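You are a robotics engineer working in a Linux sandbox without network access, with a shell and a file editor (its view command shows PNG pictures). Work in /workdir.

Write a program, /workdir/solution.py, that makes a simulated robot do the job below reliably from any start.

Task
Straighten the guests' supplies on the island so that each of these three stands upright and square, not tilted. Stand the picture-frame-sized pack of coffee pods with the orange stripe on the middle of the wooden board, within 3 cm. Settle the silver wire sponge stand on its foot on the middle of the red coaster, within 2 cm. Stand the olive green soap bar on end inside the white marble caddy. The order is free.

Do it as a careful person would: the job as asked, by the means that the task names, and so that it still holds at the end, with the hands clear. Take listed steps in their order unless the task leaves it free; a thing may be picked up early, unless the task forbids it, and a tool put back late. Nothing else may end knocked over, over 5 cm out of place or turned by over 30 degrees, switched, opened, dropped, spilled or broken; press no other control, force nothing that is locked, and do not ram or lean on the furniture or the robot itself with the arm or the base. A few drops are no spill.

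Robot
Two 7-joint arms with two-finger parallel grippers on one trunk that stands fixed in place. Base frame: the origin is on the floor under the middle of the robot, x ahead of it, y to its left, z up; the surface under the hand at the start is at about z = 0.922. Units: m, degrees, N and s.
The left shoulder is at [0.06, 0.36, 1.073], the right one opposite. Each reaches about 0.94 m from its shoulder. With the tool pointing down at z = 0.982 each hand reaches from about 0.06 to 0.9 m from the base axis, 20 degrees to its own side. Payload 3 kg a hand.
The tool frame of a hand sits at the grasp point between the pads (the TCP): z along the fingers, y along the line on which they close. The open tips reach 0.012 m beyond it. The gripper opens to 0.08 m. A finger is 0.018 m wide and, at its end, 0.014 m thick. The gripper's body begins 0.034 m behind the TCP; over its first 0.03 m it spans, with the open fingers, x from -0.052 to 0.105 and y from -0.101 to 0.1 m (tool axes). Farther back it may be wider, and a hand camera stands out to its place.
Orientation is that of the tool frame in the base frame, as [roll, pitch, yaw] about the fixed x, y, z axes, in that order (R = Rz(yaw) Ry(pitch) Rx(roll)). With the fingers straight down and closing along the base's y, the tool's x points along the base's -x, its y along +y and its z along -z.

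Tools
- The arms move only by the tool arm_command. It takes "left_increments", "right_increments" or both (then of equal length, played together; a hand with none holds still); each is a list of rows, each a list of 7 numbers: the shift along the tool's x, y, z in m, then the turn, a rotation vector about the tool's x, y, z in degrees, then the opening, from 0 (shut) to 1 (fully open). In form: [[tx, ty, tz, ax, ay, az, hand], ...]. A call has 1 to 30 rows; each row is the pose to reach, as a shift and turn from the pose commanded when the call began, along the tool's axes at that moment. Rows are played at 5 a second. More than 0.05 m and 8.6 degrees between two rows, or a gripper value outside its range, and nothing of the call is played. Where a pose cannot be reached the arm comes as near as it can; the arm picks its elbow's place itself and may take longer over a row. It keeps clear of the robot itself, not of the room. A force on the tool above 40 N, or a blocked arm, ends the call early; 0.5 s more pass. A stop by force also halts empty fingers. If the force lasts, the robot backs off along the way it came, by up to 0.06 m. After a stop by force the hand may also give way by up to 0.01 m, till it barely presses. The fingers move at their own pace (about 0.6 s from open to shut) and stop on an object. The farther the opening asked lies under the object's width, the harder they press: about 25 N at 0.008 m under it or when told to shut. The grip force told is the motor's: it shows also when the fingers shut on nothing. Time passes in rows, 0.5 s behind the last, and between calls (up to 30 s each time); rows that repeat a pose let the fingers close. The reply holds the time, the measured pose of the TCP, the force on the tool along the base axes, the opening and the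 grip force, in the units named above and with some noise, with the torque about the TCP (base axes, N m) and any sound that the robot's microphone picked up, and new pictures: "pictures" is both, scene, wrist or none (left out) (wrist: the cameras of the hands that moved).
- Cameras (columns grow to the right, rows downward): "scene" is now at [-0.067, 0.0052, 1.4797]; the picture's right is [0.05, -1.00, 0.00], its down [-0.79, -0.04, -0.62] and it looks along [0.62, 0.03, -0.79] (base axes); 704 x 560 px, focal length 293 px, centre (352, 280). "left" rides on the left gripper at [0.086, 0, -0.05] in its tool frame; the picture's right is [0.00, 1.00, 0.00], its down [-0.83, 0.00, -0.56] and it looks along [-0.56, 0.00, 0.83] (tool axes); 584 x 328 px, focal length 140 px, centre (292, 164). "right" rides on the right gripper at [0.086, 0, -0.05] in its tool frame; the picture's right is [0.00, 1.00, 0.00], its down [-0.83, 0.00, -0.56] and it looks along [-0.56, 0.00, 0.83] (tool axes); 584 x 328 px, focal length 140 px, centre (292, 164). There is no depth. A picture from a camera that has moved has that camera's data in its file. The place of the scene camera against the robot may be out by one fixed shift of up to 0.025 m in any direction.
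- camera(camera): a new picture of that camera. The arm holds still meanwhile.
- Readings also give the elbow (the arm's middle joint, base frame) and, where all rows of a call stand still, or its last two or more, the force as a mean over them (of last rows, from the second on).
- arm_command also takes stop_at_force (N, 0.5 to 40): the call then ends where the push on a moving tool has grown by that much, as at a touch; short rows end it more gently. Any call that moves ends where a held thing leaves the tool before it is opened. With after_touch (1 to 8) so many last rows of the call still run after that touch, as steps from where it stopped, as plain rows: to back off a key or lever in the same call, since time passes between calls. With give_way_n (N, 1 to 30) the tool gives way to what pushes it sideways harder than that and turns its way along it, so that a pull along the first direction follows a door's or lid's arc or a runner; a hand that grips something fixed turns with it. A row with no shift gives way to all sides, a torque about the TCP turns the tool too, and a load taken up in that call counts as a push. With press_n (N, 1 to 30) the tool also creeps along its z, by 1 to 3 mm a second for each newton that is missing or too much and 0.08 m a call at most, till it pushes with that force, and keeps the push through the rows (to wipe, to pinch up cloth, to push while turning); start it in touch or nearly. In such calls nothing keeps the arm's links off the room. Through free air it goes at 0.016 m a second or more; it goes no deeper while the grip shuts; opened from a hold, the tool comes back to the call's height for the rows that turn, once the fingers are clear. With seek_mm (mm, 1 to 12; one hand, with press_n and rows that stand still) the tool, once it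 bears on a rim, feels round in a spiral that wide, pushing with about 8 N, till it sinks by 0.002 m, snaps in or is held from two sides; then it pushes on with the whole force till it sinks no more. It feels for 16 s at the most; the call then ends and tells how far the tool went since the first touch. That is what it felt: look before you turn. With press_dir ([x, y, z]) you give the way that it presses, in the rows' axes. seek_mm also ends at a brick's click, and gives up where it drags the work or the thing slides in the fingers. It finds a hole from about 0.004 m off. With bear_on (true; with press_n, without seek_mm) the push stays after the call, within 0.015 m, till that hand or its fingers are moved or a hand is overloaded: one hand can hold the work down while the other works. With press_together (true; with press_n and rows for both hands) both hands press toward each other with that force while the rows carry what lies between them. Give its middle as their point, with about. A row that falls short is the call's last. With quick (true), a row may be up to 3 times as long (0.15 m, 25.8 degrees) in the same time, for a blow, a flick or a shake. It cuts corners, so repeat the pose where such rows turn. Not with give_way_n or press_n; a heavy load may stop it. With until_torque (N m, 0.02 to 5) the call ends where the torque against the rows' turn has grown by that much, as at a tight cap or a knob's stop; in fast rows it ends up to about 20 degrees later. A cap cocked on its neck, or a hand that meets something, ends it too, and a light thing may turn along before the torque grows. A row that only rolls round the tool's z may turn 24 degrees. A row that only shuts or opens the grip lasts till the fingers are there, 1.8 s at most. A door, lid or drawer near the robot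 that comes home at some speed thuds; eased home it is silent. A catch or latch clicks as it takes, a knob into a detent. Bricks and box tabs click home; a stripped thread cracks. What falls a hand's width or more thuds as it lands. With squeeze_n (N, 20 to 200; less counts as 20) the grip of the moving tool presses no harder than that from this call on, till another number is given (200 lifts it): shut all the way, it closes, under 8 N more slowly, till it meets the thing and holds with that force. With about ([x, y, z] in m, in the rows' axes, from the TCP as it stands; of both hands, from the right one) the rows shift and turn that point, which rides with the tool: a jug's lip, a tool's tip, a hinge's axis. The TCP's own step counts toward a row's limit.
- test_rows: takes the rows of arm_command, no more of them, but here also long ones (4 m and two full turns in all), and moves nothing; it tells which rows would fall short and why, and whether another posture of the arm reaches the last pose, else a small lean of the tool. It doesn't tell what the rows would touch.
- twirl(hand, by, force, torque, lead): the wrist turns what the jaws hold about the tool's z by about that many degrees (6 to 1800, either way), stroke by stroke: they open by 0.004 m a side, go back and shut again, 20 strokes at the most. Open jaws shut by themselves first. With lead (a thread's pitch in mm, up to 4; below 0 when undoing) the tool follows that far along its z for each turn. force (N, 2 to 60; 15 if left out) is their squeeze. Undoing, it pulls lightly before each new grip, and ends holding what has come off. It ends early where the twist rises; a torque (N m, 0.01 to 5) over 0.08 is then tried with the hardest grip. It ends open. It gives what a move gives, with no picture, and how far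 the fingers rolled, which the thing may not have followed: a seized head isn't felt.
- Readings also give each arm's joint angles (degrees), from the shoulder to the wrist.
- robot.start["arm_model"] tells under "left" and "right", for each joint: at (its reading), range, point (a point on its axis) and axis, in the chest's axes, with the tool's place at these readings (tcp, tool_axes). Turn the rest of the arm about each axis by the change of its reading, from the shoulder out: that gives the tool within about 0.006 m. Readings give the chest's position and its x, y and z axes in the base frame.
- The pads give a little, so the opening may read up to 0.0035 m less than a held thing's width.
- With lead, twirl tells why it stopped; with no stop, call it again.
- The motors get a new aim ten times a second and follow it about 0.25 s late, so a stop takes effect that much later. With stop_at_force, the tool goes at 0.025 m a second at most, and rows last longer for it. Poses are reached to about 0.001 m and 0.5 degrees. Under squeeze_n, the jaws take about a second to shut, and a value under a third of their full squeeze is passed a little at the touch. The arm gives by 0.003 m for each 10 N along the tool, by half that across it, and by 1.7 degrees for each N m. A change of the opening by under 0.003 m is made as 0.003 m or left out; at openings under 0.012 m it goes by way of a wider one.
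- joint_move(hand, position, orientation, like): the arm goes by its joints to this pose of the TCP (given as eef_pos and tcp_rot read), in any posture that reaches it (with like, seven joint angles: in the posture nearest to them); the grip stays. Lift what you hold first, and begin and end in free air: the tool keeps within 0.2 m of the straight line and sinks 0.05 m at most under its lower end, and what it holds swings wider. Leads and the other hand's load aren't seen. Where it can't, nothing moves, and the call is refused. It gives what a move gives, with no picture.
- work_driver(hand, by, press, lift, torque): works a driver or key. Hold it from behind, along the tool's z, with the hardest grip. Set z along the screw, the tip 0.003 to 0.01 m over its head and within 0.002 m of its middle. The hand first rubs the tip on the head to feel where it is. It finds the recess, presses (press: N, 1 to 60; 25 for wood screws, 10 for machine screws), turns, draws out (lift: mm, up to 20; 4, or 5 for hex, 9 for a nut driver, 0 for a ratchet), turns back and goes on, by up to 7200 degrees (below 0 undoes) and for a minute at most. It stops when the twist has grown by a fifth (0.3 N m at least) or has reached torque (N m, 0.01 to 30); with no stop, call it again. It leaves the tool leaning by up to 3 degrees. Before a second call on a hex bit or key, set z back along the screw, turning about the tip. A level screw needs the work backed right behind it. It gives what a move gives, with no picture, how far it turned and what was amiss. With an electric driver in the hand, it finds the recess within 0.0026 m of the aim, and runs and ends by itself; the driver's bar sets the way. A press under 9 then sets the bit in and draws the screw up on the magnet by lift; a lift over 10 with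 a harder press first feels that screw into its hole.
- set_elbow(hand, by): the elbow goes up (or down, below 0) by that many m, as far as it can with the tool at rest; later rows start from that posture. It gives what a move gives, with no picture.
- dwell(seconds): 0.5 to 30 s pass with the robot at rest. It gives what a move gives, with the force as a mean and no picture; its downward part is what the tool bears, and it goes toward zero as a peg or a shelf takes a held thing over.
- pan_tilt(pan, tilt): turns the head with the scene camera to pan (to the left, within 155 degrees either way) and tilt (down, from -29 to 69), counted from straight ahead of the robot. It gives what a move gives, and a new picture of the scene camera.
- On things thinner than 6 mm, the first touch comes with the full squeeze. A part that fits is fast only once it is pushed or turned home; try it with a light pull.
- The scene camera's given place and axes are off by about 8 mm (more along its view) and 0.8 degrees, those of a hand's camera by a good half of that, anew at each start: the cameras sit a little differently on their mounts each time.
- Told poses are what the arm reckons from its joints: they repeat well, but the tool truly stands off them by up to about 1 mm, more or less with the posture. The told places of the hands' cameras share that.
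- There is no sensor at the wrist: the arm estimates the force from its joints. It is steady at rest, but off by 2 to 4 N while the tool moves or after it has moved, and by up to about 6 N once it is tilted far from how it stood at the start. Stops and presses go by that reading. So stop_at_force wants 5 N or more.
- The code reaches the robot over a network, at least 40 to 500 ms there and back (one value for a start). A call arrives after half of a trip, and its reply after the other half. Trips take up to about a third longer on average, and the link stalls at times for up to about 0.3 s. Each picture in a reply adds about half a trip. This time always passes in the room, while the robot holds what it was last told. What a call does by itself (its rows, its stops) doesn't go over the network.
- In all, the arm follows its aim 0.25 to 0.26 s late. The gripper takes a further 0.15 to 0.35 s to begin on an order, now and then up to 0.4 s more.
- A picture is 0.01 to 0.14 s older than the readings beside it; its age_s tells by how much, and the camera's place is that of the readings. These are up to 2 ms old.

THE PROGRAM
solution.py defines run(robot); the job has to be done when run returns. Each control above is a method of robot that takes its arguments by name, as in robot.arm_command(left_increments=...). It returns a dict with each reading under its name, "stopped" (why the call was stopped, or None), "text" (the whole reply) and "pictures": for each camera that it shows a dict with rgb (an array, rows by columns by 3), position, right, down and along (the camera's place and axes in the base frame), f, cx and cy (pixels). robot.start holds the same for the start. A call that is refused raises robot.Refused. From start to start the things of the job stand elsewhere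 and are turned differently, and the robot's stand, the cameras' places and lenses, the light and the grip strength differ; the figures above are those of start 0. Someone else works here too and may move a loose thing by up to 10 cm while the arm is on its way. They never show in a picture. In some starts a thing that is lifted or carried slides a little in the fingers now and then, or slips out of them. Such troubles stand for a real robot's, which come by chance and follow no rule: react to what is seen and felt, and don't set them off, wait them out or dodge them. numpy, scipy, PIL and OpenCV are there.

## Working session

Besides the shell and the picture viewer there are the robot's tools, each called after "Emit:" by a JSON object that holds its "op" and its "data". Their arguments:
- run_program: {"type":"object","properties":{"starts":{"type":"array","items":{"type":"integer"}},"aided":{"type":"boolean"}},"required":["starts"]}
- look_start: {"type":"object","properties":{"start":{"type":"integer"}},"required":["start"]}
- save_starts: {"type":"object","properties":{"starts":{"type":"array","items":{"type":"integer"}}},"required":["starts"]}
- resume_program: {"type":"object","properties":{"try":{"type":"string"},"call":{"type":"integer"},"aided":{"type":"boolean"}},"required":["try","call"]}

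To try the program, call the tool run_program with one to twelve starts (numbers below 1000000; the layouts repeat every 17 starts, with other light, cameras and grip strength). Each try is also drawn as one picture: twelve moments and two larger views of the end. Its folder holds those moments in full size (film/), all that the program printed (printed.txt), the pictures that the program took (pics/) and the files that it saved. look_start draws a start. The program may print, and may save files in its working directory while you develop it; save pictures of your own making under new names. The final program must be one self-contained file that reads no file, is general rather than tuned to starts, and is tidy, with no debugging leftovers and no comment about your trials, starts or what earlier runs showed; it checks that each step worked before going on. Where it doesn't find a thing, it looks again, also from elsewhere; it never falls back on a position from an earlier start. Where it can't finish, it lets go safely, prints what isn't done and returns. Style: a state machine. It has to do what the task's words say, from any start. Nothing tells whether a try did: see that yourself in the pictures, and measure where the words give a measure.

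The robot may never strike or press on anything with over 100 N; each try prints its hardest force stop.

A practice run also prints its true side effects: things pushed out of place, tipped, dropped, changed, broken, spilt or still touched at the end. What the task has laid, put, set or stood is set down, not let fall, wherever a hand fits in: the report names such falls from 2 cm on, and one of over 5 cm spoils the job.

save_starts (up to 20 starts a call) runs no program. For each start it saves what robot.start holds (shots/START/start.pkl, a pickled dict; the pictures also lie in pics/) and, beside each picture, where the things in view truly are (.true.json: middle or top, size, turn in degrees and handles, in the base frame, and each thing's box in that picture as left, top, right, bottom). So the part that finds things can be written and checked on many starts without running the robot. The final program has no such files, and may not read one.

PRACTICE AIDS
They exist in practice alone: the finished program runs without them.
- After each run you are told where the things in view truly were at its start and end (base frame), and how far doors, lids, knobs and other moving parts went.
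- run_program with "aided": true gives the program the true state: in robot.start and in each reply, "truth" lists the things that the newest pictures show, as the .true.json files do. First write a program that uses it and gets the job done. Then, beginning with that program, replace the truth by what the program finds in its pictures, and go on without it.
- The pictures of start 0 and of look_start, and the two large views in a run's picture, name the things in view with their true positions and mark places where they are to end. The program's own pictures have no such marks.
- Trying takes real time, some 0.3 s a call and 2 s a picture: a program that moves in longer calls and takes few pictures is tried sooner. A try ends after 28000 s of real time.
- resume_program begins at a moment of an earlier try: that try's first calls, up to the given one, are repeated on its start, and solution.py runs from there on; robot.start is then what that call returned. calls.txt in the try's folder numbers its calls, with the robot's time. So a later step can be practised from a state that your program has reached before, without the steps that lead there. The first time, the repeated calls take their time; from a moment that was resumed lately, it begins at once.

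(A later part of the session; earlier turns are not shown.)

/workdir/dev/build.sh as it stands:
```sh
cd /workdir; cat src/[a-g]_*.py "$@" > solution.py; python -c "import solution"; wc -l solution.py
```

```bash
cd /workdir && cat src/e_rig.py src/d_find.py dev/trace.py dev/l.sh
```

```text
# ------------------------------------------------------------------------------ the robot

def gripper_balls(gap):
    """The gripper and wrist as balls (x, y, z, radius) in the tool frame."""
    half = gap / MM / 2
    finger = [(x, half + 7, z, 6.5) for x in (-4, 4) for z in (6, -3)]
    finger += [(0, half + 13, -14, 9), (0, half + 17, -28, 11), (0, 90, -48, 12)]
    balls = [(x, side * y, z, radius) for x, y, z, radius in finger for side in (-1, 1)]
    balls += [(0, y, z, 21) for y in range(-80, 81, 20) for z in (-57, -88)]
    balls += [(x, y, -44, 10) for x in (-18, 18) for y in (-14, 0, 14)]
    balls += [(-37, 0, -64, 19), (90, 0, -64, 20), (65, 0, -78, 10), (45, 0, -86, 10),
              (0, -60, -132, 30), (0, 0, -140, 47), (0, 0, -180, 47)]
    return np.array(balls) * MM


class Arm:
    """Kinematics of one arm, for arrays of postures or poses."""

    LINK_RADIUS = 0.062

    def __init__(self, model, chest):
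        self.at = np.array(model["at"])
        self.limits = np.array(model["range"])
        self.points = chest(model["point"])
        self.axes = unit(np.array(model["axis"]) @ chest.R.T)
        self.tool = chest @ Pose(model["tcp"], np.array(model["tool_axes"]).T)
        self.sense = np.sign(self.axes[0, 2])

    def forward(self, angles):
        """Tool poses, and the points and axes of the joints."""
        link, points, axes = Pose(), [], []
        for point, axis, change in zip(self.points, self.axes, np.radians(angles - self.at).T):
            R = from_rotvec(np.multiply.outer(change, axis))
            link = link @ Pose(point - R @ point, R)
            points.append(link(point))
            axes.append(link.R @ axis)
        return link @ self.tool, np.stack(points, -2), np.stack(axes, -2)

    def bearing(self, poses):
        reach = poses(-0.2 * UP) - self.points[0]
        return np.degrees(np.arctan2(reach[..., 1], reach[..., 0]))

    def solve(self, poses):
        """Elbow-up joint angles for the poses, and how many degrees each stays off the limits."""
        angles = np.tile([0.0, -10, 0, 115, 0, 80, 0], (len(poses), 1))
        bearing, middle = self.bearing(poses), self.limits[6].mean()
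        angles[:, 0] = self.sense * bearing
        angles[:, 6] = self.sense * (bearing - (poses @ Pose(R=FINGERS_DOWN)).yaw)
        ease = np.array([1, 1, 0.15, 1, 1, 1, 1])
        for _ in range(16):
            tool, points, axes = self.forward(angles)
            twist = Rotation.from_matrix(poses.R @ tool.R.swapaxes(1, 2)).as_rotvec()
            error = np.hstack([poses.p - tool.p, 0.3 * twist])
            J = np.dstack([np.cross(axes, tool.p[:, None] - points), 0.3 * axes]) * ease[:, None]
            step = J @ np.linalg.solve(J.swapaxes(1, 2) @ J + 4e-4 * np.eye(6), error[..., None])
            angles += np.clip(np.degrees(step[..., 0]) * ease, -20, 20)
            angles[:, 3] = np.maximum(angles[:, 3], 30)
        angles[:, 6] = middle + wrap(angles[:, 6] - middle)
        room = np.minimum(angles - self.limits[:, 0], self.limits[:, 1] - angles)
        room[:, 3] = np.minimum(2 * room[:, 3], angles[:, 3] - 42)   # a stretched elbow hangs low
        room[:, 6] -= 5
        return angles, np.where(norm(error) < 0.002, room.min(1), -90.0)

    def links(self, angles):
        """Middles of balls that cover the arm from the shoulder to the wrist."""
        tool, points, axes = self.forward(angles)
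        shoulder, _, upper, elbow, wrist = np.moveaxis(points, -2, 0)[:5]
        forearm, across = self.sense * axes[..., 4, :], self.sense * axes[..., 5, :]
        balls = [shoulder + part * (upper - shoulder) for part in (0, 0.3, 0.6, 0.9)]
        balls += [elbow + aside * axes[..., 3, :] for aside in (-0.06, 0, 0.06)]
        balls += [wrist - back * forearm + aside * across for back, aside in
                  ((0.35, 0), (0.28, 0), (0.21, 0.01), (0.14, 0.05), (0.07, 0.075), (0, 0.07), (0, 0))]
        return np.stack(balls + [tool(-back * UP) for back in (0.18, 0.24)], -2)

    def headings(self, poses):
        """The poses' headings, counted on through the range of the last joint."""
        rough = self.bearing(poses) - self.sense * self.solve(poses)[0][:, 6]
        return rough + wrap((poses @ Pose(R=FINGERS_DOWN)).yaw - rough)

    def sweep(self, start, end, parts):
        """Tool axes on the way between two poses, going the way round that the wrist allows."""
        first, last = self.headings(Pose.join([start, end]))
        if start.angle_to(end) < 30:
            last = first + wrap(last - first)
        leans = [Rotation.from_matrix(turn("z", -heading) @ pose.R @ FINGERS_DOWN).as_rotvec()
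                 @ turn("z", heading).T for heading, pose in ((first, start), (last, end))]
        lean = from_rotvec(leans[0] + np.multiply.outer(parts, leans[1] - leans[0]))
        return lean @ turn("z", (first + parts * (last - first))[:, None]) @ FINGERS_DOWN


def paced(path, step, degrees, share=(0, 1)):
    """Rows along a share of a path, easing in and out, none longer than the given steps."""
    spans = np.maximum(norm(np.diff(path.p, axis=0)) / step, path[:-1].angle_to(path[1:]) / degrees)
    along = np.r_[0, np.cumsum(spans + 1e-6)]
    first, last = np.multiply(share, along[-1])
    count = int(np.ceil(last - first)) + 2
    speed = np.minimum(np.minimum(np.arange(count), np.arange(count)[::-1]) + 1, 3)
    index = np.interp(first + np.cumsum(speed) / speed.sum() * (last - first), along, np.arange(len(path)))
    low = np.minimum(index.astype(int), len(path) - 2)
    change, part = path[low].inverse() @ path[low + 1], (index - low)[:, None]
    return path[low] @ Pose(change.p * part,
                            from_rotvec(Rotation.from_matrix(change.R).as_rotvec() * part))


class Rig:
    """The robot's controls, in terms of poses in the base frame."""

    def __init__(self, robot):
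        self.robot, self.reading = robot, robot.start
        chest = Pose(robot.start["chest position"], np.array(robot.start["chest axes"]).T)
        self.arms = {hand: Arm(robot.start["arm_model"][hand], chest) for hand in HANDS}
        self.asked_gap = {hand: self.gap(hand) for hand in HANDS}
        self.mounts = {camera: Pose() for camera in CAMERAS}

    def pose(self, hand):
        return Pose(self.reading[f"{hand}_eef_pos"], turn("xyz", self.reading[f"{hand}_tcp_rot"]))

    def gap(self, hand):
        return self.reading[f"{hand}_opening"]

    def rows(self, hand, poses):
        steps = self.pose(hand).inverse() @ poses
        turns = Rotation.from_matrix(steps.R).as_rotvec(degrees=True)
        opening = np.full(len(poses), np.clip(self.asked_gap[hand] / FULL_GAP, 0, 1))
        return {f"{hand}_increments": np.column_stack([steps.p, turns, opening]).tolist()}

    def is_at(self, hand, pose):
        return norm(self.pose(hand).p - pose.p) < 0.008 and self.pose(hand).angle_to(pose) < 3

    def play(self, paths, step, degrees=7.0, **options):
        """Follow a path of close poses with one hand or with both; True if the hands arrived."""
        calls = max(len(paced(path, step, degrees)) for path in paths.values()) // 26 + 1
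        for call in range(calls):
            legs = {hand: paced(path, step, degrees, (call / calls, (call + 1) / calls))
                    for hand, path in paths.items()}
            index, rows = np.arange(max(map(len, legs.values())) + 1), {}
            for hand, leg in legs.items():
                rows |= self.rows(hand, leg[np.minimum(index, len(leg) - 1)])
            self.reading = self.robot.arm_command(**rows, **options)
            if self.reading["stopped"] or not all(self.is_at(hand, leg[-1]) for hand, leg in legs.items()):
                return False
        return True

    def line(self, hand, *targets):
        """Close poses on straight lines from where the hand is through the targets."""
        stops, parts = [self.pose(hand), *targets], np.linspace(0, 1, 13)
        return Pose.join(Pose(a.p + np.outer(parts, b.p - a.p), self.arms[hand].sweep(a, b, parts))
                         for a, b in zip(stops, stops[1:]))

    def move(self, hand, *targets, step=0.015, **options):
        return self.play({hand: self.line(hand, *targets)}, step, **options)

    def travel(self, **targets):
        """Take empty hands over the top of everything to their targets; True if they arrived."""
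        for hand in targets:
            if self.pose(hand).p[2] < TRAVEL_Z - 0.01:
                self.move(hand, self.pose(hand).at_least(TRAVEL_Z), step=0.035)
        if any(self.pose(hand).p[2] < TRAVEL_Z - 0.05 for hand in targets):
            return False
        return self.play({hand: self.line(hand, target.at_least(TRAVEL_Z))
                          for hand, target in targets.items()}, 0.04)

    def unwind(self, hand):
        """Bring a raised arm back to its plain elbow-up posture."""
        pose = self.pose(hand).at_least(TRAVEL_Z + 0.05)
        plain = self.arms[hand].solve(Pose.join([pose]))[0][0]
        if abs(plain - self.reading[f"{hand}_joint angles"]).max() > 45 and self.move(hand, pose, step=0.035):
            with contextlib.suppress(self.robot.Refused):
                self.reading = self.robot.joint_move(hand=hand, position=pose.p.tolist(), like=plain.tolist(),
                                                     orientation=self.reading[f"{hand}_tcp_rot"])

    def set_gap(self, hand, gap, **options):
        self.asked_gap[hand] = gap
        self.reading = self.robot.arm_command(**self.rows(hand, Pose.join([self.pose(hand)] * 3)), **options)

    def body(self, camera):
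        """Balls that cover what this camera may see of the robot."""
        balls = []
        for hand, arm in self.arms.items():
            links = arm.links(np.array(self.reading[f"{hand}_joint angles"]))
            gripper = gripper_balls(self.gap(hand))
            if hand == camera:
                links, gripper = links[:10], gripper[gripper[:, 2] > -0.04]
            balls += [(*arm.points[1], 0.1)] + [(*middle, arm.LINK_RADIUS) for middle in links]
            balls += list(np.column_stack([self.pose(hand)(gripper[:, :3]), gripper[:, 3] + 0.003]))
        return np.array(balls)

    def look(self, cameras=CAMERAS):
        return [View(camera, self.robot.camera(camera=camera)["pictures"][camera], self)
                for camera in cameras]


# ------------------------------------------------------------------------------ finding things

ANY_WAY = np.eye(6)              # shifts along x, y, z and turns about them
ON_THE_LEVEL = ANY_WAY[[0, 1, 5]]
SLIDES = np.array([0.008, 0.003, 0.008, 0.12, 0.25, 0.06])      # how far a held thing may go in each way
SEARCH_STEP = 0.016
WHOLE_TOP = grid(np.arange(0.12, 0.88, SEARCH_STEP), np.arange(-0.45, 0.6, SEARCH_STEP), [TABLE_Z])


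def bulk_of(places):
    return [(*point, 0.008) for thing, place in places.items() for point in place(thing.bulk)]


@dataclass
class Fit:
    pose: Pose
    score: float
    sight: float                 # how many views' worth of marks were in sight


class Search:
    """Rates and improves guesses at the pose of one thing in some views."""

    def __init__(self, thing, views, places):
        self.thing, self.views = thing, views
        self.others = {other: place for other, place in places.items() if other is not thing}
        self.covers = [view.cover(bulk_of(self.others)) for view in views]
        self.random = np.random.default_rng(0)

    def rate_in(self, view, cover, poses, parents, slack, marks):
        """For each pose: the evidence on the marks in sight, and their weight."""
        points, directions = marks[:, :3], marks[:, 3:6]
        seen = view.pose.inverse() @ poses
        projection = np.float32(view.lens @ np.dstack([seen.R, seen.p]))
        u, v, depth = (projection[:, k, :3] @ points.T + projection[:, k, 3:] for k in range(3))
        depth = np.maximum(depth, 1e-4)
        u, v = u / depth, v / depth
        eyes = parents.inverse()(view.pose.p)
        weight = mark_weights(marks, eyes)
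        weight *= (cv2.remap(cover, u, v, cv2.INTER_NEAREST) > depth) & (depth > 0.02)

        lines = np.float32(np.dstack([seen.R, np.cross(seen.p[..., None], seen.R, axis=1)]))
        moments = np.hstack([np.cross(points, directions), directions]).T
        angle = cv2.phase(lines[:, 0] @ moments, lines[:, 1] @ moments)
        direction = (angle * (DIRECTIONS / np.pi) + 0.5).astype(np.uint8) % DIRECTIONS
        channel = np.where(marks[:, 14] < 0, direction, marks[:, 14] + DIRECTIONS)
        pixels = slack * view.lens[0, 0] / np.maximum(seen(self.thing.middle)[:, 2:], 0.05)
        scale = np.float32(0.5 ** np.clip(np.rint(np.log2(pixels)), 0, LEVELS - 1))
        evidence = cv2.remap(view.evidence, u * scale + np.floor(2 * view.width * (1 - scale)),
                             v * scale + channel * view.height, cv2.INTER_LINEAR)
        gain, weight = ((evidence - np.float32(80)) * weight).sum(1) / 100, weight.clip(0)
        sharpness = ramp(view.lens[0, 0] * MM / norm(eyes - self.thing.middle), 0.15, 0.38)
        return sharpness * [gain - weight @ marks[:, 17], weight.sum(1)]

    def tally(self, poses, slack, count=None, parents=None):
        marks, parents = self.thing.marks[:count], parents or poses
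        return np.hstack([sum(self.rate_in(view, cover, poses[k:k + 2000], parents[k:k + 2000], slack, marks)
                              for view, cover in zip(self.views, self.covers))
                          for k in range(0, len(poses), 2000)]) / len(marks)

    def rate(self, poses, slack, **options):
        return self.tally(poses, slack, **options)[0]

    def distinct(self, poses, slack, count):
        """The best poses, leaving out each that is much like a better one."""
        overlap = ramp(clearance(poses(self.thing.corners), 0, self.others), -slack - 0.002, -slack - 0.006)
        poses, chosen = poses[np.argsort(overlap - self.rate(poses, slack))], []
        while len(poses) and len(chosen) < count:
            chosen.append(poses[0])
            poses = poses[(norm(poses(self.thing.middle) - poses[0](self.thing.middle)) > 0.015)
                          | (poses.angle_to(poses[0]) > 18)]
        return Pose.join(chosen)

    def improve(self, poses, freedom, slack, rounds=3, tries=40):
        """Climb from each pose, by shifts and turns in the span of the rows of freedom."""
        middle, size = self.thing.middle, norm(self.thing.marks[:, :3].std(0))
        for shrink in 0.7 ** np.arange(rounds):
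            steps = self.random.normal(0, slack * shrink, (tries // 2, len(freedom))) @ freedom
            steps = np.r_[steps, -steps]

            def stepped(starts, by):
                R = from_rotvec(by[:, 3:] / size) @ starts.R
                return Pose(starts(middle) + by[:, :3] - R @ middle, R)

            parents = poses[np.repeat(np.arange(len(poses)), tries)]
            scores = self.rate(stepped(parents, np.tile(steps, (len(poses), 1))), slack, parents=parents)
            scores = scores.reshape(len(poses), tries)
            poses = stepped(poses, steps[np.argsort(-scores)[:, :tries // 8]].mean(1))
        return poses

    def best(self, guesses, freedom, slack=0.008):
        """The best pose near any of the guesses, and its score."""
        guesses = guesses[np.argsort(-self.rate(guesses, slack, count=70))[:600 + len(guesses) // 30]]
        poses = self.distinct(guesses, slack, 16)
        for finer, count in ((0.006, 5), (0.003, 2), (0.0015, 1)):
            poses = self.improve(poses, freedom, finer)
            poses = self.distinct(poses, finer / 2, count)
        return self.fit(poses[0])

    def leaning(self, pose, count=8000):
        """The best fit in any attitude at about the place of a pose."""
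        middle = self.thing.middle
        for swing, shift in ((2.0, 0.012), (0.3, 0.006), (0.12, 0.003)):
            axes = from_rotvec(self.random.normal(0, swing, (count, 3))) @ pose.R
            guesses = Pose(pose(middle) + self.random.normal(0, shift, (count, 3)) - axes @ middle, axes)
            guesses = guesses.raised(np.maximum(TABLE_Z - guesses(self.thing.corners)[..., 2].min(1), 0))
            fits = self.best(guesses, ANY_WAY, slack=0.003 + shift / 3), self.fit(pose)
            pose = max(fits, key=lambda fit: fit.score).pose
        return self.fit(pose)

    def fit(self, pose):
        return Fit(pose, *self.tally(Pose.join([pose]), 0.0015)[:, 0])

    def convincing(self, fit, doubt=1.0):
        return fit.score > doubt * self.thing.least_fit * max(fit.sight, len(self.views) / 2 - 0.75)


def around(point, radius, step=SEARCH_STEP):
    """Spots on the top near a point."""
    line = step * np.arange(-round(radius / step), round(radius / step) + 1)
    offsets = grid(line, line, [0])
    return (*point[:2], TABLE_Z) + offsets[norm(offsets) < radius + step / 2]


class Scene:
    """What is known of the island: where the things are, and where its top is free."""

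    def __init__(self):
        self.places = {}
        self.lost = dict.fromkeys(THINGS)           # with the pose in which each was last known
        self.steady = set()                         # things that were lost to sight but had not moved
        self.room_map = None

    def middle(self, thing):
        return self.places[thing](thing.middle)

    def lose(self, thing):
        self.lost[thing] = self.places.pop(thing)

    def has_left(self, thing, place):
        return thing in self.lost or norm(self.places[thing](thing.corners) - place(thing.corners)).max() > 0.012

    def chart(self, views):
        """Note how far each spot of the top is from its edge and from the clutter on it."""
        shows, wood = np.sum([view.from_above(bulk_of(self.places))[1:] for view in views], 0)
        bare = wood > 0.3 * shows
        for thing, place in self.places.items():
            outline = [(thing.corners.min(0) - UP, thing.corners.max(0))]
            bare |= box_distance(place.inverse()(TOP), outline) < 0.025
        self.room_map = CELL * ndimage.distance_transform_edt(ndimage.binary_closing(bare, iterations=3))

    def room(self, points):
        cells = (points - TOP[0, 0])[..., :2] / CELL
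        return ndimage.map_coordinates(self.room_map, np.moveaxis(cells, -1, 0), order=0)

    def island(self):
        """Spots all over the charted top."""
        inland = WHOLE_TOP[self.room(WHOLE_TOP) > self.room_map.max() / 2]
        return WHOLE_TOP[norm(WHOLE_TOP[:, None] - inland).min(1) < self.room_map.max() / 2 + 0.03]

    def ground(self, thing, points):
        """The height of what the thing would stand on at the points."""
        heights = np.zeros(np.shape(points)[:-1])
        for support, _ in TASKS.values():
            if thing in TASKS and support in self.places:
                size = support.boxes[0, 1]
                inside = (abs(self.places[support].inverse()(points)) < size)[..., :2].all(-1)
                heights = np.maximum(heights, inside * size[2])
        return TABLE_Z + heights

    def guesses(self, thing, spots, rests):
        """The thing with its middle over each spot, at rest in each way and turned all round."""
        poses = []
        for rest in rests:
            axes = turn("z", np.arange(0, thing.period, 15)[:, None]) @ rest
            sheet = Pose.join([Pose(spots[:, None] - axes @ thing.middle, axes)])
            low = sheet.p[:, 2] + (thing.corners @ rest[2]).min()
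            poses.append(sheet.raised(self.ground(thing, sheet(thing.middle)) - low))
        return Pose.join(poses)

    def find(self, thing, views, spots, fallen, doubt=1.0):
        """Search the spots for a lost thing; if it may have fallen, also as it would lie or lean."""
        search = Search(thing, views, self.places)
        guesses = self.guesses(thing, spots, thing.rests() if fallen else [np.eye(3)])
        fit = search.best(guesses, ON_THE_LEVEL)
        if fallen:
            free = search.leaning(search.best(guesses, ANY_WAY).pose)
            slight = abs(free.pose.R[2]) @ abs(fit.pose.R[2]) > 0.99
            fit = free if free.score > (1.3 if slight else 1.08) * fit.score + 0.01 * fit.sight else fit
        if search.convincing(fit, doubt):
            self.places[thing] = self.same_way_up(thing, fit.pose, self.lost.pop(thing))

    @staticmethod
    def same_way_up(thing, pose, before):
        """The soap's ends look alike: its foot is the lower one, or the one that it has toppled from."""
        if thing is not SOAP:
            return pose
        both = Pose.join([pose, pose @ SOAP_TURNED_OVER])
        return both[np.argmin(both.tilt if before is None or both.tilt.min() < 50 else norm(both.p - before.p))]

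    def follow(self, views, things, focus=None):
        """Check that the things are where they were, and follow or lose those that are not."""
        for thing in [thing for thing in things if thing in self.places]:
            search, place = Search(thing, views, self.places), self.places[thing]
            old = search.fit(place)
            if old.sight < 0.7 and thing is not focus:
                continue
            near = search.best(Pose.join([place]), ON_THE_LEVEL)
            far = search.best(self.guesses(thing, around(self.middle(thing), 0.12), [place.R]), ON_THE_LEVEL)
            if far.score > 1.2 * near.score + 0.03 and far.score * max(near.sight, 0.7) > near.score * far.sight:
                new, seen = far, search.convincing(far) and (far.sight > 1.3 or thing is focus)
            else:
                new, seen = near, search.convincing(near, doubt=0.5)
            if not seen and thing not in self.steady:
                self.lose(thing)
            elif seen and old.score + 0.05 < (0.95 if thing is focus else 0.75) * new.score:
                self.places[thing] = new.pose

    def follow_in_hand(self, views, thing, tool, askew):
        """Correct the place of a held thing if it has slid or swung; False if it is not seen there."""
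        search, place = Search(thing, views, self.places), self.places[thing]
        free = range(6) if askew else [0, 2, 4]
        freedom = np.kron(np.eye(2), tool.R.T)[free]
        slides = search.random.normal(0, SLIDES[free], (6000, len(free))) @ freedom
        swung = Pose(tool.p + slides[:, :3], from_rotvec(slides[:, 3:])) @ Pose(place.p - tool.p, place.R)
        old = search.fit(place)
        new = search.best(swung.raised(search.random.uniform(-0.03, 0, len(swung))), freedom, slack=0.004)
        if search.convincing(new) and new.score > 1.15 * old.score + 0.01 * old.sight:
            self.places[thing] = new.pose
        return search.convincing(new) or search.convincing(old, doubt=0.5)


import pickle, time, traceback
LOG=[]; TRUTH={}; TAG=['survey']
NAMES={'pack of refillable pods':PACK,'wire sponge stand':STAND,'olive soap bar':SOAP,'wooden board':BOARD,'silicone coaster':COASTER,'marble caddy':CADDY}
def log(*a): print(*a,file=open('log.txt','a'))
def _look(self,cameras=CAMERAS):
    out=[]
    for c in cameras:
        r=self.robot.camera(camera=c)
        for t in r.get('truth',[]):
            if t['name'] in NAMES: TRUTH[NAMES[t['name']].name]=t
        LOG.append(dict(camera=c,pic=r['pictures'][c],reading={k:v for k,v in self.reading.items() if k not in('pictures','truth')},tag=TAG[0],places={t.name:(p.p,p.R) for t,p in JOB.scene.places.items()}))
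        out.append(View(c,r['pictures'][c],self))
    for l in LOG[-len(cameras):]: l['truth']=dict(TRUTH); l['group']=len(LOG)
    return out
Rig.look=_look
_play=Rig.play
def play(self,*a,**k):
    ok=_play(self,*a,**k)
    if not ok: log('   play:',(self.reading['stopped'] or '')[:90],[x[:170] for x in self.reading['text'].split('\n') if 'reach' in x or 'sound' in x.lower()])
    return ok
Rig.play=play
def fmt(t,p): return '%s(%.0f %.0f %.0f y%.0f t%.0f)'%(t.name[:4],*(p(t.middle)*1e3),p.yaw,p.tilt)
TRAIL=[]
def traced(name):
    f=getattr(Job,name)
    def g(self):
        TAG[0]=name; b=dict(self.scene.places); t0=time.process_time(); n=f(self); P=self.scene.places; p=self.plan
        ch=[fmt(t,P[t])+(' true%s y%s t%s'%(TRUTH[t.name]['centre'],TRUTH[t.name]['yaw'],TRUTH[t.name]['tilt']) if t.name in TRUTH else '') for t in P if b.get(t) is not P[t]]
        log('%5.0f %s>%s v%d cpu%.1f'%(self.rig.reading['time_s'],name,n.name,len(LOG),time.process_time()-t0),*ch,*['LOST '+t.name for t in self.scene.lost],
            '%s %s w%.0f lean%.0f cost%.1f final%d %s'%(p.thing.name,p.hand,p.width*1e3,180-p.grasp.tilt,p.cost,p.final,fmt(p.thing,p.goal)) if p and name in('choose','aim') else '', 'gap%.1f d%.0f'%(1e3*self.rig.gap(p.hand),self.dangle.tilt) if p and self.carrying else '')
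        if name=='choose' and n.name=='APPROACH': TRAIL.append(' '+p.thing.name[:2]+'~'*(not p.final))
        if name=='tip_up': TRAIL.append('T%.0f'%self.dangle.tilt)
        if name=='aim' and not p.final: TRAIL.append('-')
        if name=='recover' and n.name=='AIM': TRAIL.append('H')
        if n.name=='RECOVER': TRAIL.append('!'+name[:3])
        if name=='approach' and n.name=='CHOOSE': TRAIL.append('M')
        if name=='seek': TRAIL.append('?'+''.join('%s%.0f'%(t.name[:2],P[t].tilt) for t in P if t not in b))
        return n
    setattr(Job,name,g)
for s in State:
    if s.name!='DONE': traced(s.name.lower())
def run(robot):
    global JOB
    JOB=Job(robot)
    try: JOB.run()
    except Exception: log(traceback.format_exc()); print(traceback.format_exc()[-400:])
    print(''.join(TRAIL))
    pickle.dump(dict(start={k:v for k,v in robot.start.items() if k!='pictures'},log=LOG,room=JOB.scene.room_map,mounts={k:(m.p,m.R) for k,m in JOB.rig.mounts.items()}),open('log.pkl','wb'))
# run, pattern to start at, number of lines
grep -v "choose>SEEK\|choose>REVIEW" /workdir/runs/$1/log.txt | sed -n "/$2/,\$p" | head -${3:-14} | sed 's/ cpu[0-9.]*//; s/sponge stand/sp/g; s/soap bar/so/g; s/pack of pods/pa/g; s/the force on the tool changed by as much as was asked.*/touch/; s/stopped in row//; s/; the commanded.*//; s/0\.\([0-9]\{2,3\}\)/.\1/g' | cut -c1-${4:-170}
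```

Emit:
{"op": "run_program", "data": {"starts": [80,81,82,83,84,85], "aided": true}}

```text
start 80: the program ran to its end; ended at 148 s after 63 calls; force stops 0; side effects: none; picture: runs/013_start80/film.png
truly, at the start (base frame, m): pack of refillable pods middle [0.599, 0.017, 1.004], turned -90.0 degrees; serving board top [0.696, -0.263, 0.944], turned 18.0 degrees; wire sponge stand middle [0.405, 0.003, 1.014], turned 36.0 degrees; silicone coaster middle [0.383, 0.23, 0.924], turned -55.0 degrees; olive soap bar middle [0.681, 0.172, 0.968], turned 75.0 degrees; wooden board middle [0.696, -0.263, 0.933], turned 18.0 degrees; bottle stopper middle [0.76, 0.093, 0.983], turned -96.0 degrees; bottle stopper middle [0.729, 0.062, 0.975], turned -96.0 degrees; marble caddy middle [0.746, 0.041, 0.985], turned -90.0 degrees; white-tipped tension rod middle [0.503, -0.469, 0.885], turned 0.0 degrees; sprung end of the white-tipped tension rod middle [0.692, -0.469, 0.885], slid to -0.0 (shut 0.0, open 0.05); sprung end of the grey-tipped tension rod middle [0.45, 0.417, 0.93], slid to -0.0 (shut 0.0, open 0.05); hand towel middle [0.889, 0.349, 0.928], its own corners [[0.801, 0.067, 0.925], [0.804, 0.067, 0.931], [0.807, 0.624, 0.931], [0.804, 0.627, 0.925]], 53% lying open; hand towel middle [0.675, 0.549, 0.933], its own corners [[0.586, 0.41, 0.925], [0.594, 0.407, 0.93], [0.601, 0.409, 0.936], [0.588, 0.425, 0.941]], 26% lying open
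truly, at the end (base frame, m): pack of refillable pods middle [0.599, 0.017, 1.004], turned -90.0 degrees; serving board top [0.696, -0.263, 0.944], turned 18.0 degrees; wire sponge stand middle [0.369, 0.231, 1.019], turned 36.0 degrees; silicone coaster middle [0.383, 0.23, 0.924], turned -55.0 degrees; olive soap bar middle [0.681, 0.172, 0.968], turned 75.0 degrees; sprung end of the grey-tipped tension rod middle [0.45, 0.417, 0.93], slid to -0.0 (shut 0.0, open 0.05); grey-tipped tension rod middle [0.45, 0.605, 0.93], turned -90.0 degrees; white-tipped tension rod middle [0.503, -0.469, 0.885], turned 0.0 degrees; wooden board middle [0.696, -0.263, 0.933], turned 18.0 degrees; hand towel middle [0.675, 0.549, 0.933], its own corners [[0.586, 0.41, 0.925], [0.594, 0.407, 0.93], [0.601, 0.409, 0.936], [0.588, 0.425, 0.941]], 26% lying open
truly, parts that move: sprung end of the white-tipped tension rod slides from 0 (shut) to 50 (open) mm: -0 at the start, -0 to -0 on the way, -0 at the end; sprung end of the grey-tipped tension rod slides from 0 (shut) to 50 (open) mm: -0 at the start, -0 to -0 on the way, -0 at the end; right island drawer slides from 0 (shut) to 300 (open) mm: 0 at the start, 0 to 0 on the way, 0 at the end; left island drawer slides from 0 (shut) to 300 (open) mm: 0 at the start, 0 to 0 on the way, 0 at the end
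 sp!PINCHT5

start 81: the program ran to its end; ended at 122 s after 61 calls; force stops 0; side effects: none; picture: runs/013_start81/film.png
truly, at the start (base frame, m): pack of refillable pods middle [0.537, 0.114, 1.004], turned -90.0 degrees; serving board top [0.634, -0.181, 0.944], turned 157.0 degrees; wire sponge stand middle [0.265, -0.252, 1.014], turned -11.0 degrees; silicone coaster middle [0.265, 0.09, 0.924], turned -86.0 degrees; olive soap bar middle [0.311, 0.305, 0.968], turned 150.0 degrees; wooden board middle [0.634, -0.181, 0.933], turned 157.0 degrees; bottle stopper middle [0.661, 0.143, 0.983], turned -96.0 degrees; bottle stopper middle [0.63, 0.112, 0.975], turned -96.0 degrees; marble caddy middle [0.647, 0.091, 0.985], turned -90.0 degrees; sprung end of the grey-tipped tension rod middle [0.35, 0.467, 0.93], slid to -0.0 (shut 0.0, open 0.05); sprung end of the white-tipped tension rod middle [0.592, -0.419, 0.885], slid to -0.0 (shut 0.0, open 0.05); white-tipped tension rod middle [0.403, -0.419, 0.885], turned 0.0 degrees; hand towel middle [0.789, 0.399, 0.928], its own corners [[0.701, 0.117, 0.925], [0.704, 0.117, 0.931], [0.707, 0.674, 0.931], [0.705, 0.676, 0.925]], 53% lying open; hand towel middle [0.575, 0.598, 0.933], its own corners [[0.487, 0.46, 0.925], [0.494, 0.457, 0.93], [0.501, 0.459, 0.936], [0.488, 0.475, 0.941]], 26% lying open; right island drawer middle [0.381, -0.021, 0.784], slid to 0.0 (shut 0.0, open 0.3)
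truly, at the end (base frame, m): pack of refillable pods middle [0.537, 0.114, 1.004], turned -90.0 degrees; serving board top [0.634, -0.181, 0.944], turned 157.0 degrees; wire sponge stand middle [0.256, 0.1, 1.019], turned 2.0 degrees; silicone coaster middle [0.265, 0.09, 0.924], turned -86.0 degrees; olive soap bar middle [0.311, 0.305, 0.968], turned 150.0 degrees; sprung end of the grey-tipped tension rod middle [0.35, 0.467, 0.93], slid to -0.0 (shut 0.0, open 0.05); white-tipped tension rod middle [0.403, -0.419, 0.885], turned 0.0 degrees; hand towel middle [0.575, 0.598, 0.933], its own corners [[0.487, 0.46, 0.925], [0.494, 0.457, 0.93], [0.501, 0.459, 0.936], [0.488, 0.475, 0.941]], 26% lying open; wooden board middle [0.634, -0.181, 0.933], turned 157.0 degrees; grey-tipped tension rod middle [0.35, 0.655, 0.93], turned -90.0 degrees; sprung end of the white-tipped tension rod middle [0.592, -0.419, 0.885], slid to -0.0 (shut 0.0, open 0.05)
truly, parts that move: sprung end of the grey-tipped tension rod slides from 0 (shut) to 50 (open) mm: -0 at the start, -0 to -0 on the way, -0 at the end; sprung end of the white-tipped tension rod slides from 0 (shut) to 50 (open) mm: -0 at the start, -0 to -0 on the way, -0 at the end; right island drawer slides from 0 (shut) to 300 (open) mm: 0 at the start, 0 to 0 on the way, 0 at the end; left island drawer slides from 0 (shut) to 300 (open) mm: 0 at the start, 0 to 0 on the way, 0 at the end
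 sp!PINCHT16

start 82: the program ran to its end; ended at 143 s after 69 calls; force stops 0; side effects: none; picture: runs/013_start82/film.png
truly, at the start (base frame, m): pack of refillable pods middle [0.394, 0.16, 1.004], turned -90.0 degrees; serving board top [0.527, -0.131, 0.944], turned -13.0 degrees; wire sponge stand middle [0.271, 0.166, 1.014], turned 171.0 degrees; silicone coaster middle [0.429, 0.36, 0.924], turned 86.0 degrees; olive soap bar middle [0.536, 0.121, 0.968], turned -100.0 degrees; marble caddy well top [0.647, 0.141, 0.929], turned -90.0 degrees; wooden board middle [0.527, -0.131, 0.933], turned -13.0 degrees; marble caddy middle [0.647, 0.141, 0.985], turned -90.0 degrees; bottle stopper middle [0.63, 0.162, 0.975], turned -96.0 degrees; sprung end of the grey-tipped tension rod middle [0.35, 0.517, 0.93], slid to -0.0 (shut 0.0, open 0.05); bottle stopper middle [0.661, 0.193, 0.983], turned -96.0 degrees; hand towel middle [0.575, 0.648, 0.933], its own corners [[0.487, 0.51, 0.925], [0.494, 0.507, 0.93], [0.501, 0.509, 0.936], [0.488, 0.525, 0.941]], 26% lying open; hand towel middle [0.789, 0.449, 0.928], its own corners [[0.701, 0.167, 0.925], [0.704, 0.167, 0.931], [0.707, 0.724, 0.931], [0.705, 0.726, 0.925]], 53% lying open
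truly, at the end (base frame, m): pack of refillable pods middle [0.394, 0.16, 1.004], turned -90.0 degrees; serving board top [0.527, -0.131, 0.944], turned -13.0 degrees; wire sponge stand middle [0.436, 0.349, 1.019], turned 176.0 degrees; silicone coaster middle [0.429, 0.36, 0.924], turned 86.0 degrees; olive soap bar middle [0.536, 0.121, 0.968], turned -100.0 degrees; sprung end of the grey-tipped tension rod middle [0.35, 0.517, 0.93], slid to -0.0 (shut 0.0, open 0.05); white-tipped tension rod middle [0.403, -0.369, 0.885], turned 0.0 degrees; wooden board middle [0.527, -0.131, 0.933], turned -13.0 degrees; sprung end of the white-tipped tension rod middle [0.592, -0.369, 0.885], slid to -0.0 (shut 0.0, open 0.05); bottle stopper middle [0.661, 0.193, 0.983], turned -96.0 degrees; bottle stopper middle [0.63, 0.162, 0.975], turned -96.0 degrees; hand towel middle [0.575, 0.648, 0.933], its own corners [[0.487, 0.51, 0.925], [0.494, 0.507, 0.93], [0.501, 0.509, 0.936], [0.488, 0.525, 0.941]], 26% lying open
truly, parts that move: sprung end of the grey-tipped tension rod slides from 0 (shut) to 50 (open) mm: -0 at the start, -0 to -0 on the way, -0 at the end; sprung end of the white-tipped tension rod slides from 0 (shut) to 50 (open) mm: -0 at the start, -0 to -0 on the way, -0 at the end; right island drawer slides from 0 (shut) to 300 (open) mm: 0 at the start, 0 to 0 on the way, 0 at the end; left island drawer slides from 0 (shut) to 300 (open) mm: 0 at the start, 0 to 0 on the way, 0 at the end
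 sp!PINCHT19

start 83: the program ran to its end; ended at 124 s after 63 calls; force stops 0; side effects: none; picture: runs/013_start83/film.png
truly, at the start (base frame, m): pack of refillable pods middle [0.321, 0.294, 1.004], turned -90.0 degrees; serving board top [0.426, -0.109, 0.944], turned -90.0 degrees; wire sponge stand middle [0.236, -0.062, 1.014], turned -123.0 degrees; silicone coaster middle [0.385, 0.148, 0.924], turned -31.0 degrees; olive soap bar middle [0.582, 0.301, 0.968], turned 101.0 degrees; marble caddy well top [0.596, 0.141, 0.929], turned -90.0 degrees; wooden board middle [0.426, -0.109, 0.933], turned -90.0 degrees; hand towel middle [0.525, 0.649, 0.933], its own corners [[0.436, 0.51, 0.925], [0.444, 0.507, 0.93], [0.451, 0.509, 0.936], [0.438, 0.525, 0.941]], 26% lying open; hand towel middle [0.739, 0.449, 0.928], its own corners [[0.651, 0.167, 0.925], [0.654, 0.167, 0.931], [0.657, 0.724, 0.931], [0.654, 0.727, 0.925]], 53% lying open; sprung end of the grey-tipped tension rod middle [0.3, 0.517, 0.93], slid to -0.0 (shut 0.0, open 0.05); bottle stopper middle [0.61, 0.193, 0.983], turned -96.0 degrees; marble caddy middle [0.596, 0.141, 0.985], turned -90.0 degrees; bottle stopper middle [0.579, 0.162, 0.975], turned -96.0 degrees; grey-tipped tension rod middle [0.3, 0.705, 0.93], turned -90.0 degrees; sprung end of the white-tipped tension rod middle [0.542, -0.369, 0.885], slid to -0.0 (shut 0.0, open 0.05)
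truly, at the end (base frame, m): pack of refillable pods middle [0.321, 0.294, 1.004], turned -90.0 degrees; serving board top [0.426, -0.109, 0.944], turned -90.0 degrees; wire sponge stand middle [0.399, 0.152, 1.019], turned -119.0 degrees; silicone coaster middle [0.385, 0.148, 0.924], turned -31.0 degrees; olive soap bar middle [0.582, 0.301, 0.968], turned 101.0 degrees; sprung end of the grey-tipped tension rod middle [0.3, 0.517, 0.93], slid to -0.0 (shut 0.0, open 0.05); white-tipped tension rod middle [0.353, -0.369, 0.885], turned 0.0 degrees; wooden board middle [0.426, -0.109, 0.933], turned -90.0 degrees; sprung end of the white-tipped tension rod middle [0.542, -0.369, 0.885], slid to -0.0 (shut 0.0, open 0.05); bottle stopper middle [0.61, 0.193, 0.983], turned -96.0 degrees; bottle stopper middle [0.579, 0.162, 0.975], turned -96.0 degrees; hand towel middle [0.525, 0.649, 0.933], its own corners [[0.436, 0.51, 0.925], [0.444, 0.507, 0.93], [0.451, 0.509, 0.936], [0.438, 0.525, 0.941]], 26% lying open; marble caddy middle [0.596, 0.141, 0.985], turned -90.0 degrees
truly, parts that move: sprung end of the grey-tipped tension rod slides from 0 (shut) to 50 (open) mm: -0 at the start, -0 to -0 on the way, -0 at the end; sprung end of the white-tipped tension rod slides from 0 (shut) to 50 (open) mm: -0 at the start, -0 to -0 on the way, -0 at the end; right island drawer slides from 0 (shut) to 300 (open) mm: 0 at the start, 0 to 0 on the way, 0 at the end
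 sp!PINCH

start 84: the program ran to its end; ended at 143 s after 65 calls; force stops 0; side effects: none; picture: runs/013_start84/film.png
truly, at the start (base frame, m): pack of refillable pods middle [0.44, 0.073, 1.004], turned -90.0 degrees; serving board top [0.411, -0.236, 0.944], turned 28.0 degrees; wire sponge stand middle [0.355, 0.024, 1.014], turned 3.0 degrees; silicone coaster middle [0.244, 0.195, 0.924], turned 173.0 degrees; olive soap bar middle [0.61, 0.225, 0.968], turned -76.0 degrees; marble caddy well top [0.597, 0.041, 0.929], turned -90.0 degrees; wooden board middle [0.411, -0.236, 0.933], turned 28.0 degrees; marble caddy middle [0.597, 0.041, 0.985], turned -90.0 degrees; bottle stopper middle [0.611, 0.093, 0.983], turned -96.0 degrees; bottle stopper middle [0.58, 0.062, 0.975], turned -96.0 degrees; sprung end of the grey-tipped tension rod middle [0.3, 0.417, 0.93], slid to -0.0 (shut 0.0, open 0.05); hand towel middle [0.739, 0.349, 0.928], its own corners [[0.651, 0.067, 0.925], [0.654, 0.067, 0.931], [0.657, 0.624, 0.931], [0.655, 0.626, 0.925]], 53% lying open; hand towel middle [0.525, 0.548, 0.933], its own corners [[0.437, 0.41, 0.925], [0.444, 0.407, 0.93], [0.451, 0.409, 0.936], [0.438, 0.425, 0.941]], 26% lying open
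truly, at the end (base frame, m): pack of refillable pods middle [0.44, 0.073, 1.004], turned -90.0 degrees; serving board top [0.411, -0.236, 0.944], turned 28.0 degrees; wire sponge stand middle [0.254, 0.185, 1.019], turned 172.0 degrees; silicone coaster middle [0.244, 0.195, 0.924], turned 173.0 degrees; olive soap bar middle [0.61, 0.225, 0.968], turned -76.0 degrees; wooden board middle [0.411, -0.236, 0.933], turned 28.0 degrees; sprung end of the grey-tipped tension rod middle [0.3, 0.417, 0.93], slid to -0.0 (shut 0.0, open 0.05); hand towel middle [0.525, 0.548, 0.933], its own corners [[0.437, 0.41, 0.925], [0.444, 0.407, 0.93], [0.451, 0.409, 0.936], [0.438, 0.425, 0.941]], 26% lying open; grey-tipped tension rod middle [0.3, 0.605, 0.93], turned -90.0 degrees; white-tipped tension rod middle [0.353, -0.469, 0.885], turned 0.0 degrees; sprung end of the white-tipped tension rod middle [0.542, -0.469, 0.885], slid to -0.0 (shut 0.0, open 0.05)
truly, parts that move: sprung end of the grey-tipped tension rod slides from 0 (shut) to 50 (open) mm: -0 at the start, -0 to -0 on the way, -0 at the end; sprung end of the white-tipped tension rod slides from 0 (shut) to 50 (open) mm: -0 at the start, -0 to -0 on the way, -0 at the end; right island drawer slides from 0 (shut) to 300 (open) mm: 0 at the start, 0 to 0 on the way, 0 at the end
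 sp!PINCHT8

start 85: the program ran to its end; ended at 134 s after 64 calls; force stops 0; side effects: none; picture: runs/013_start85/film.png
truly, at the start (base frame, m): pack of refillable pods middle [0.319, -0.012, 1.004], turned -90.0 degrees; serving board top [0.527, -0.179, 0.944], turned -90.0 degrees; wire sponge stand middle [0.342, -0.143, 1.014], turned -13.0 degrees; silicone coaster middle [0.274, 0.117, 0.924], turned -32.0 degrees; olive soap bar middle [0.369, 0.342, 0.968], turned -136.0 degrees; marble caddy well top [0.646, 0.091, 0.929], turned -90.0 degrees; bottle stopper middle [0.629, 0.112, 0.975], turned -96.0 degrees; bottle stopper middle [0.66, 0.143, 0.983], turned -96.0 degrees; wooden board middle [0.527, -0.179, 0.933], turned -90.0 degrees; marble caddy middle [0.646, 0.091, 0.985], turned -90.0 degrees; sprung end of the grey-tipped tension rod middle [0.35, 0.467, 0.93], slid to -0.0 (shut 0.0, open 0.05)
truly, at the end (base frame, m): pack of refillable pods middle [0.319, -0.012, 1.004], turned -90.0 degrees; serving board top [0.527, -0.179, 0.944], turned -90.0 degrees; wire sponge stand middle [0.27, 0.13, 1.019], turned -32.0 degrees; silicone coaster middle [0.274, 0.117, 0.924], turned -32.0 degrees; olive soap bar middle [0.369, 0.342, 0.968], turned -136.0 degrees; sprung end of the grey-tipped tension rod middle [0.35, 0.467, 0.93], slid to -0.0 (shut 0.0, open 0.05); wooden board middle [0.527, -0.179, 0.933], turned -90.0 degrees; white-tipped tension rod middle [0.403, -0.419, 0.885], turned 0.0 degrees; hand towel middle [0.575, 0.599, 0.933], its own corners [[0.486, 0.46, 0.925], [0.494, 0.457, 0.93], [0.501, 0.459, 0.936], [0.488, 0.475, 0.941]], 26% lying open; grey-tipped tension rod middle [0.35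, 0.655, 0.93], turned -90.0 degrees; sprung end of the white-tipped tension rod middle [0.592, -0.419, 0.885], slid to -0.0 (shut 0.0, open 0.05)
truly, parts that move: sprung end of the grey-tipped tension rod slides from 0 (shut) to 50 (open) mm: -0 at the start, -0 to -0 on the way, -0 at the end; sprung end of the white-tipped tension rod slides from 0 (shut) to 50 (open) mm: -0 at the start, -0 to -0 on the way, -0 at the end; right island drawer slides from 0 (shut) to 300 (open) mm: 0 at the start, 0 to 0 on the way, 0 at the end
 sp!PINCHT6
```

```bash
cd /workdir && sh dev/build.sh dev/trace.py
```

```text
1555 solution.py
```

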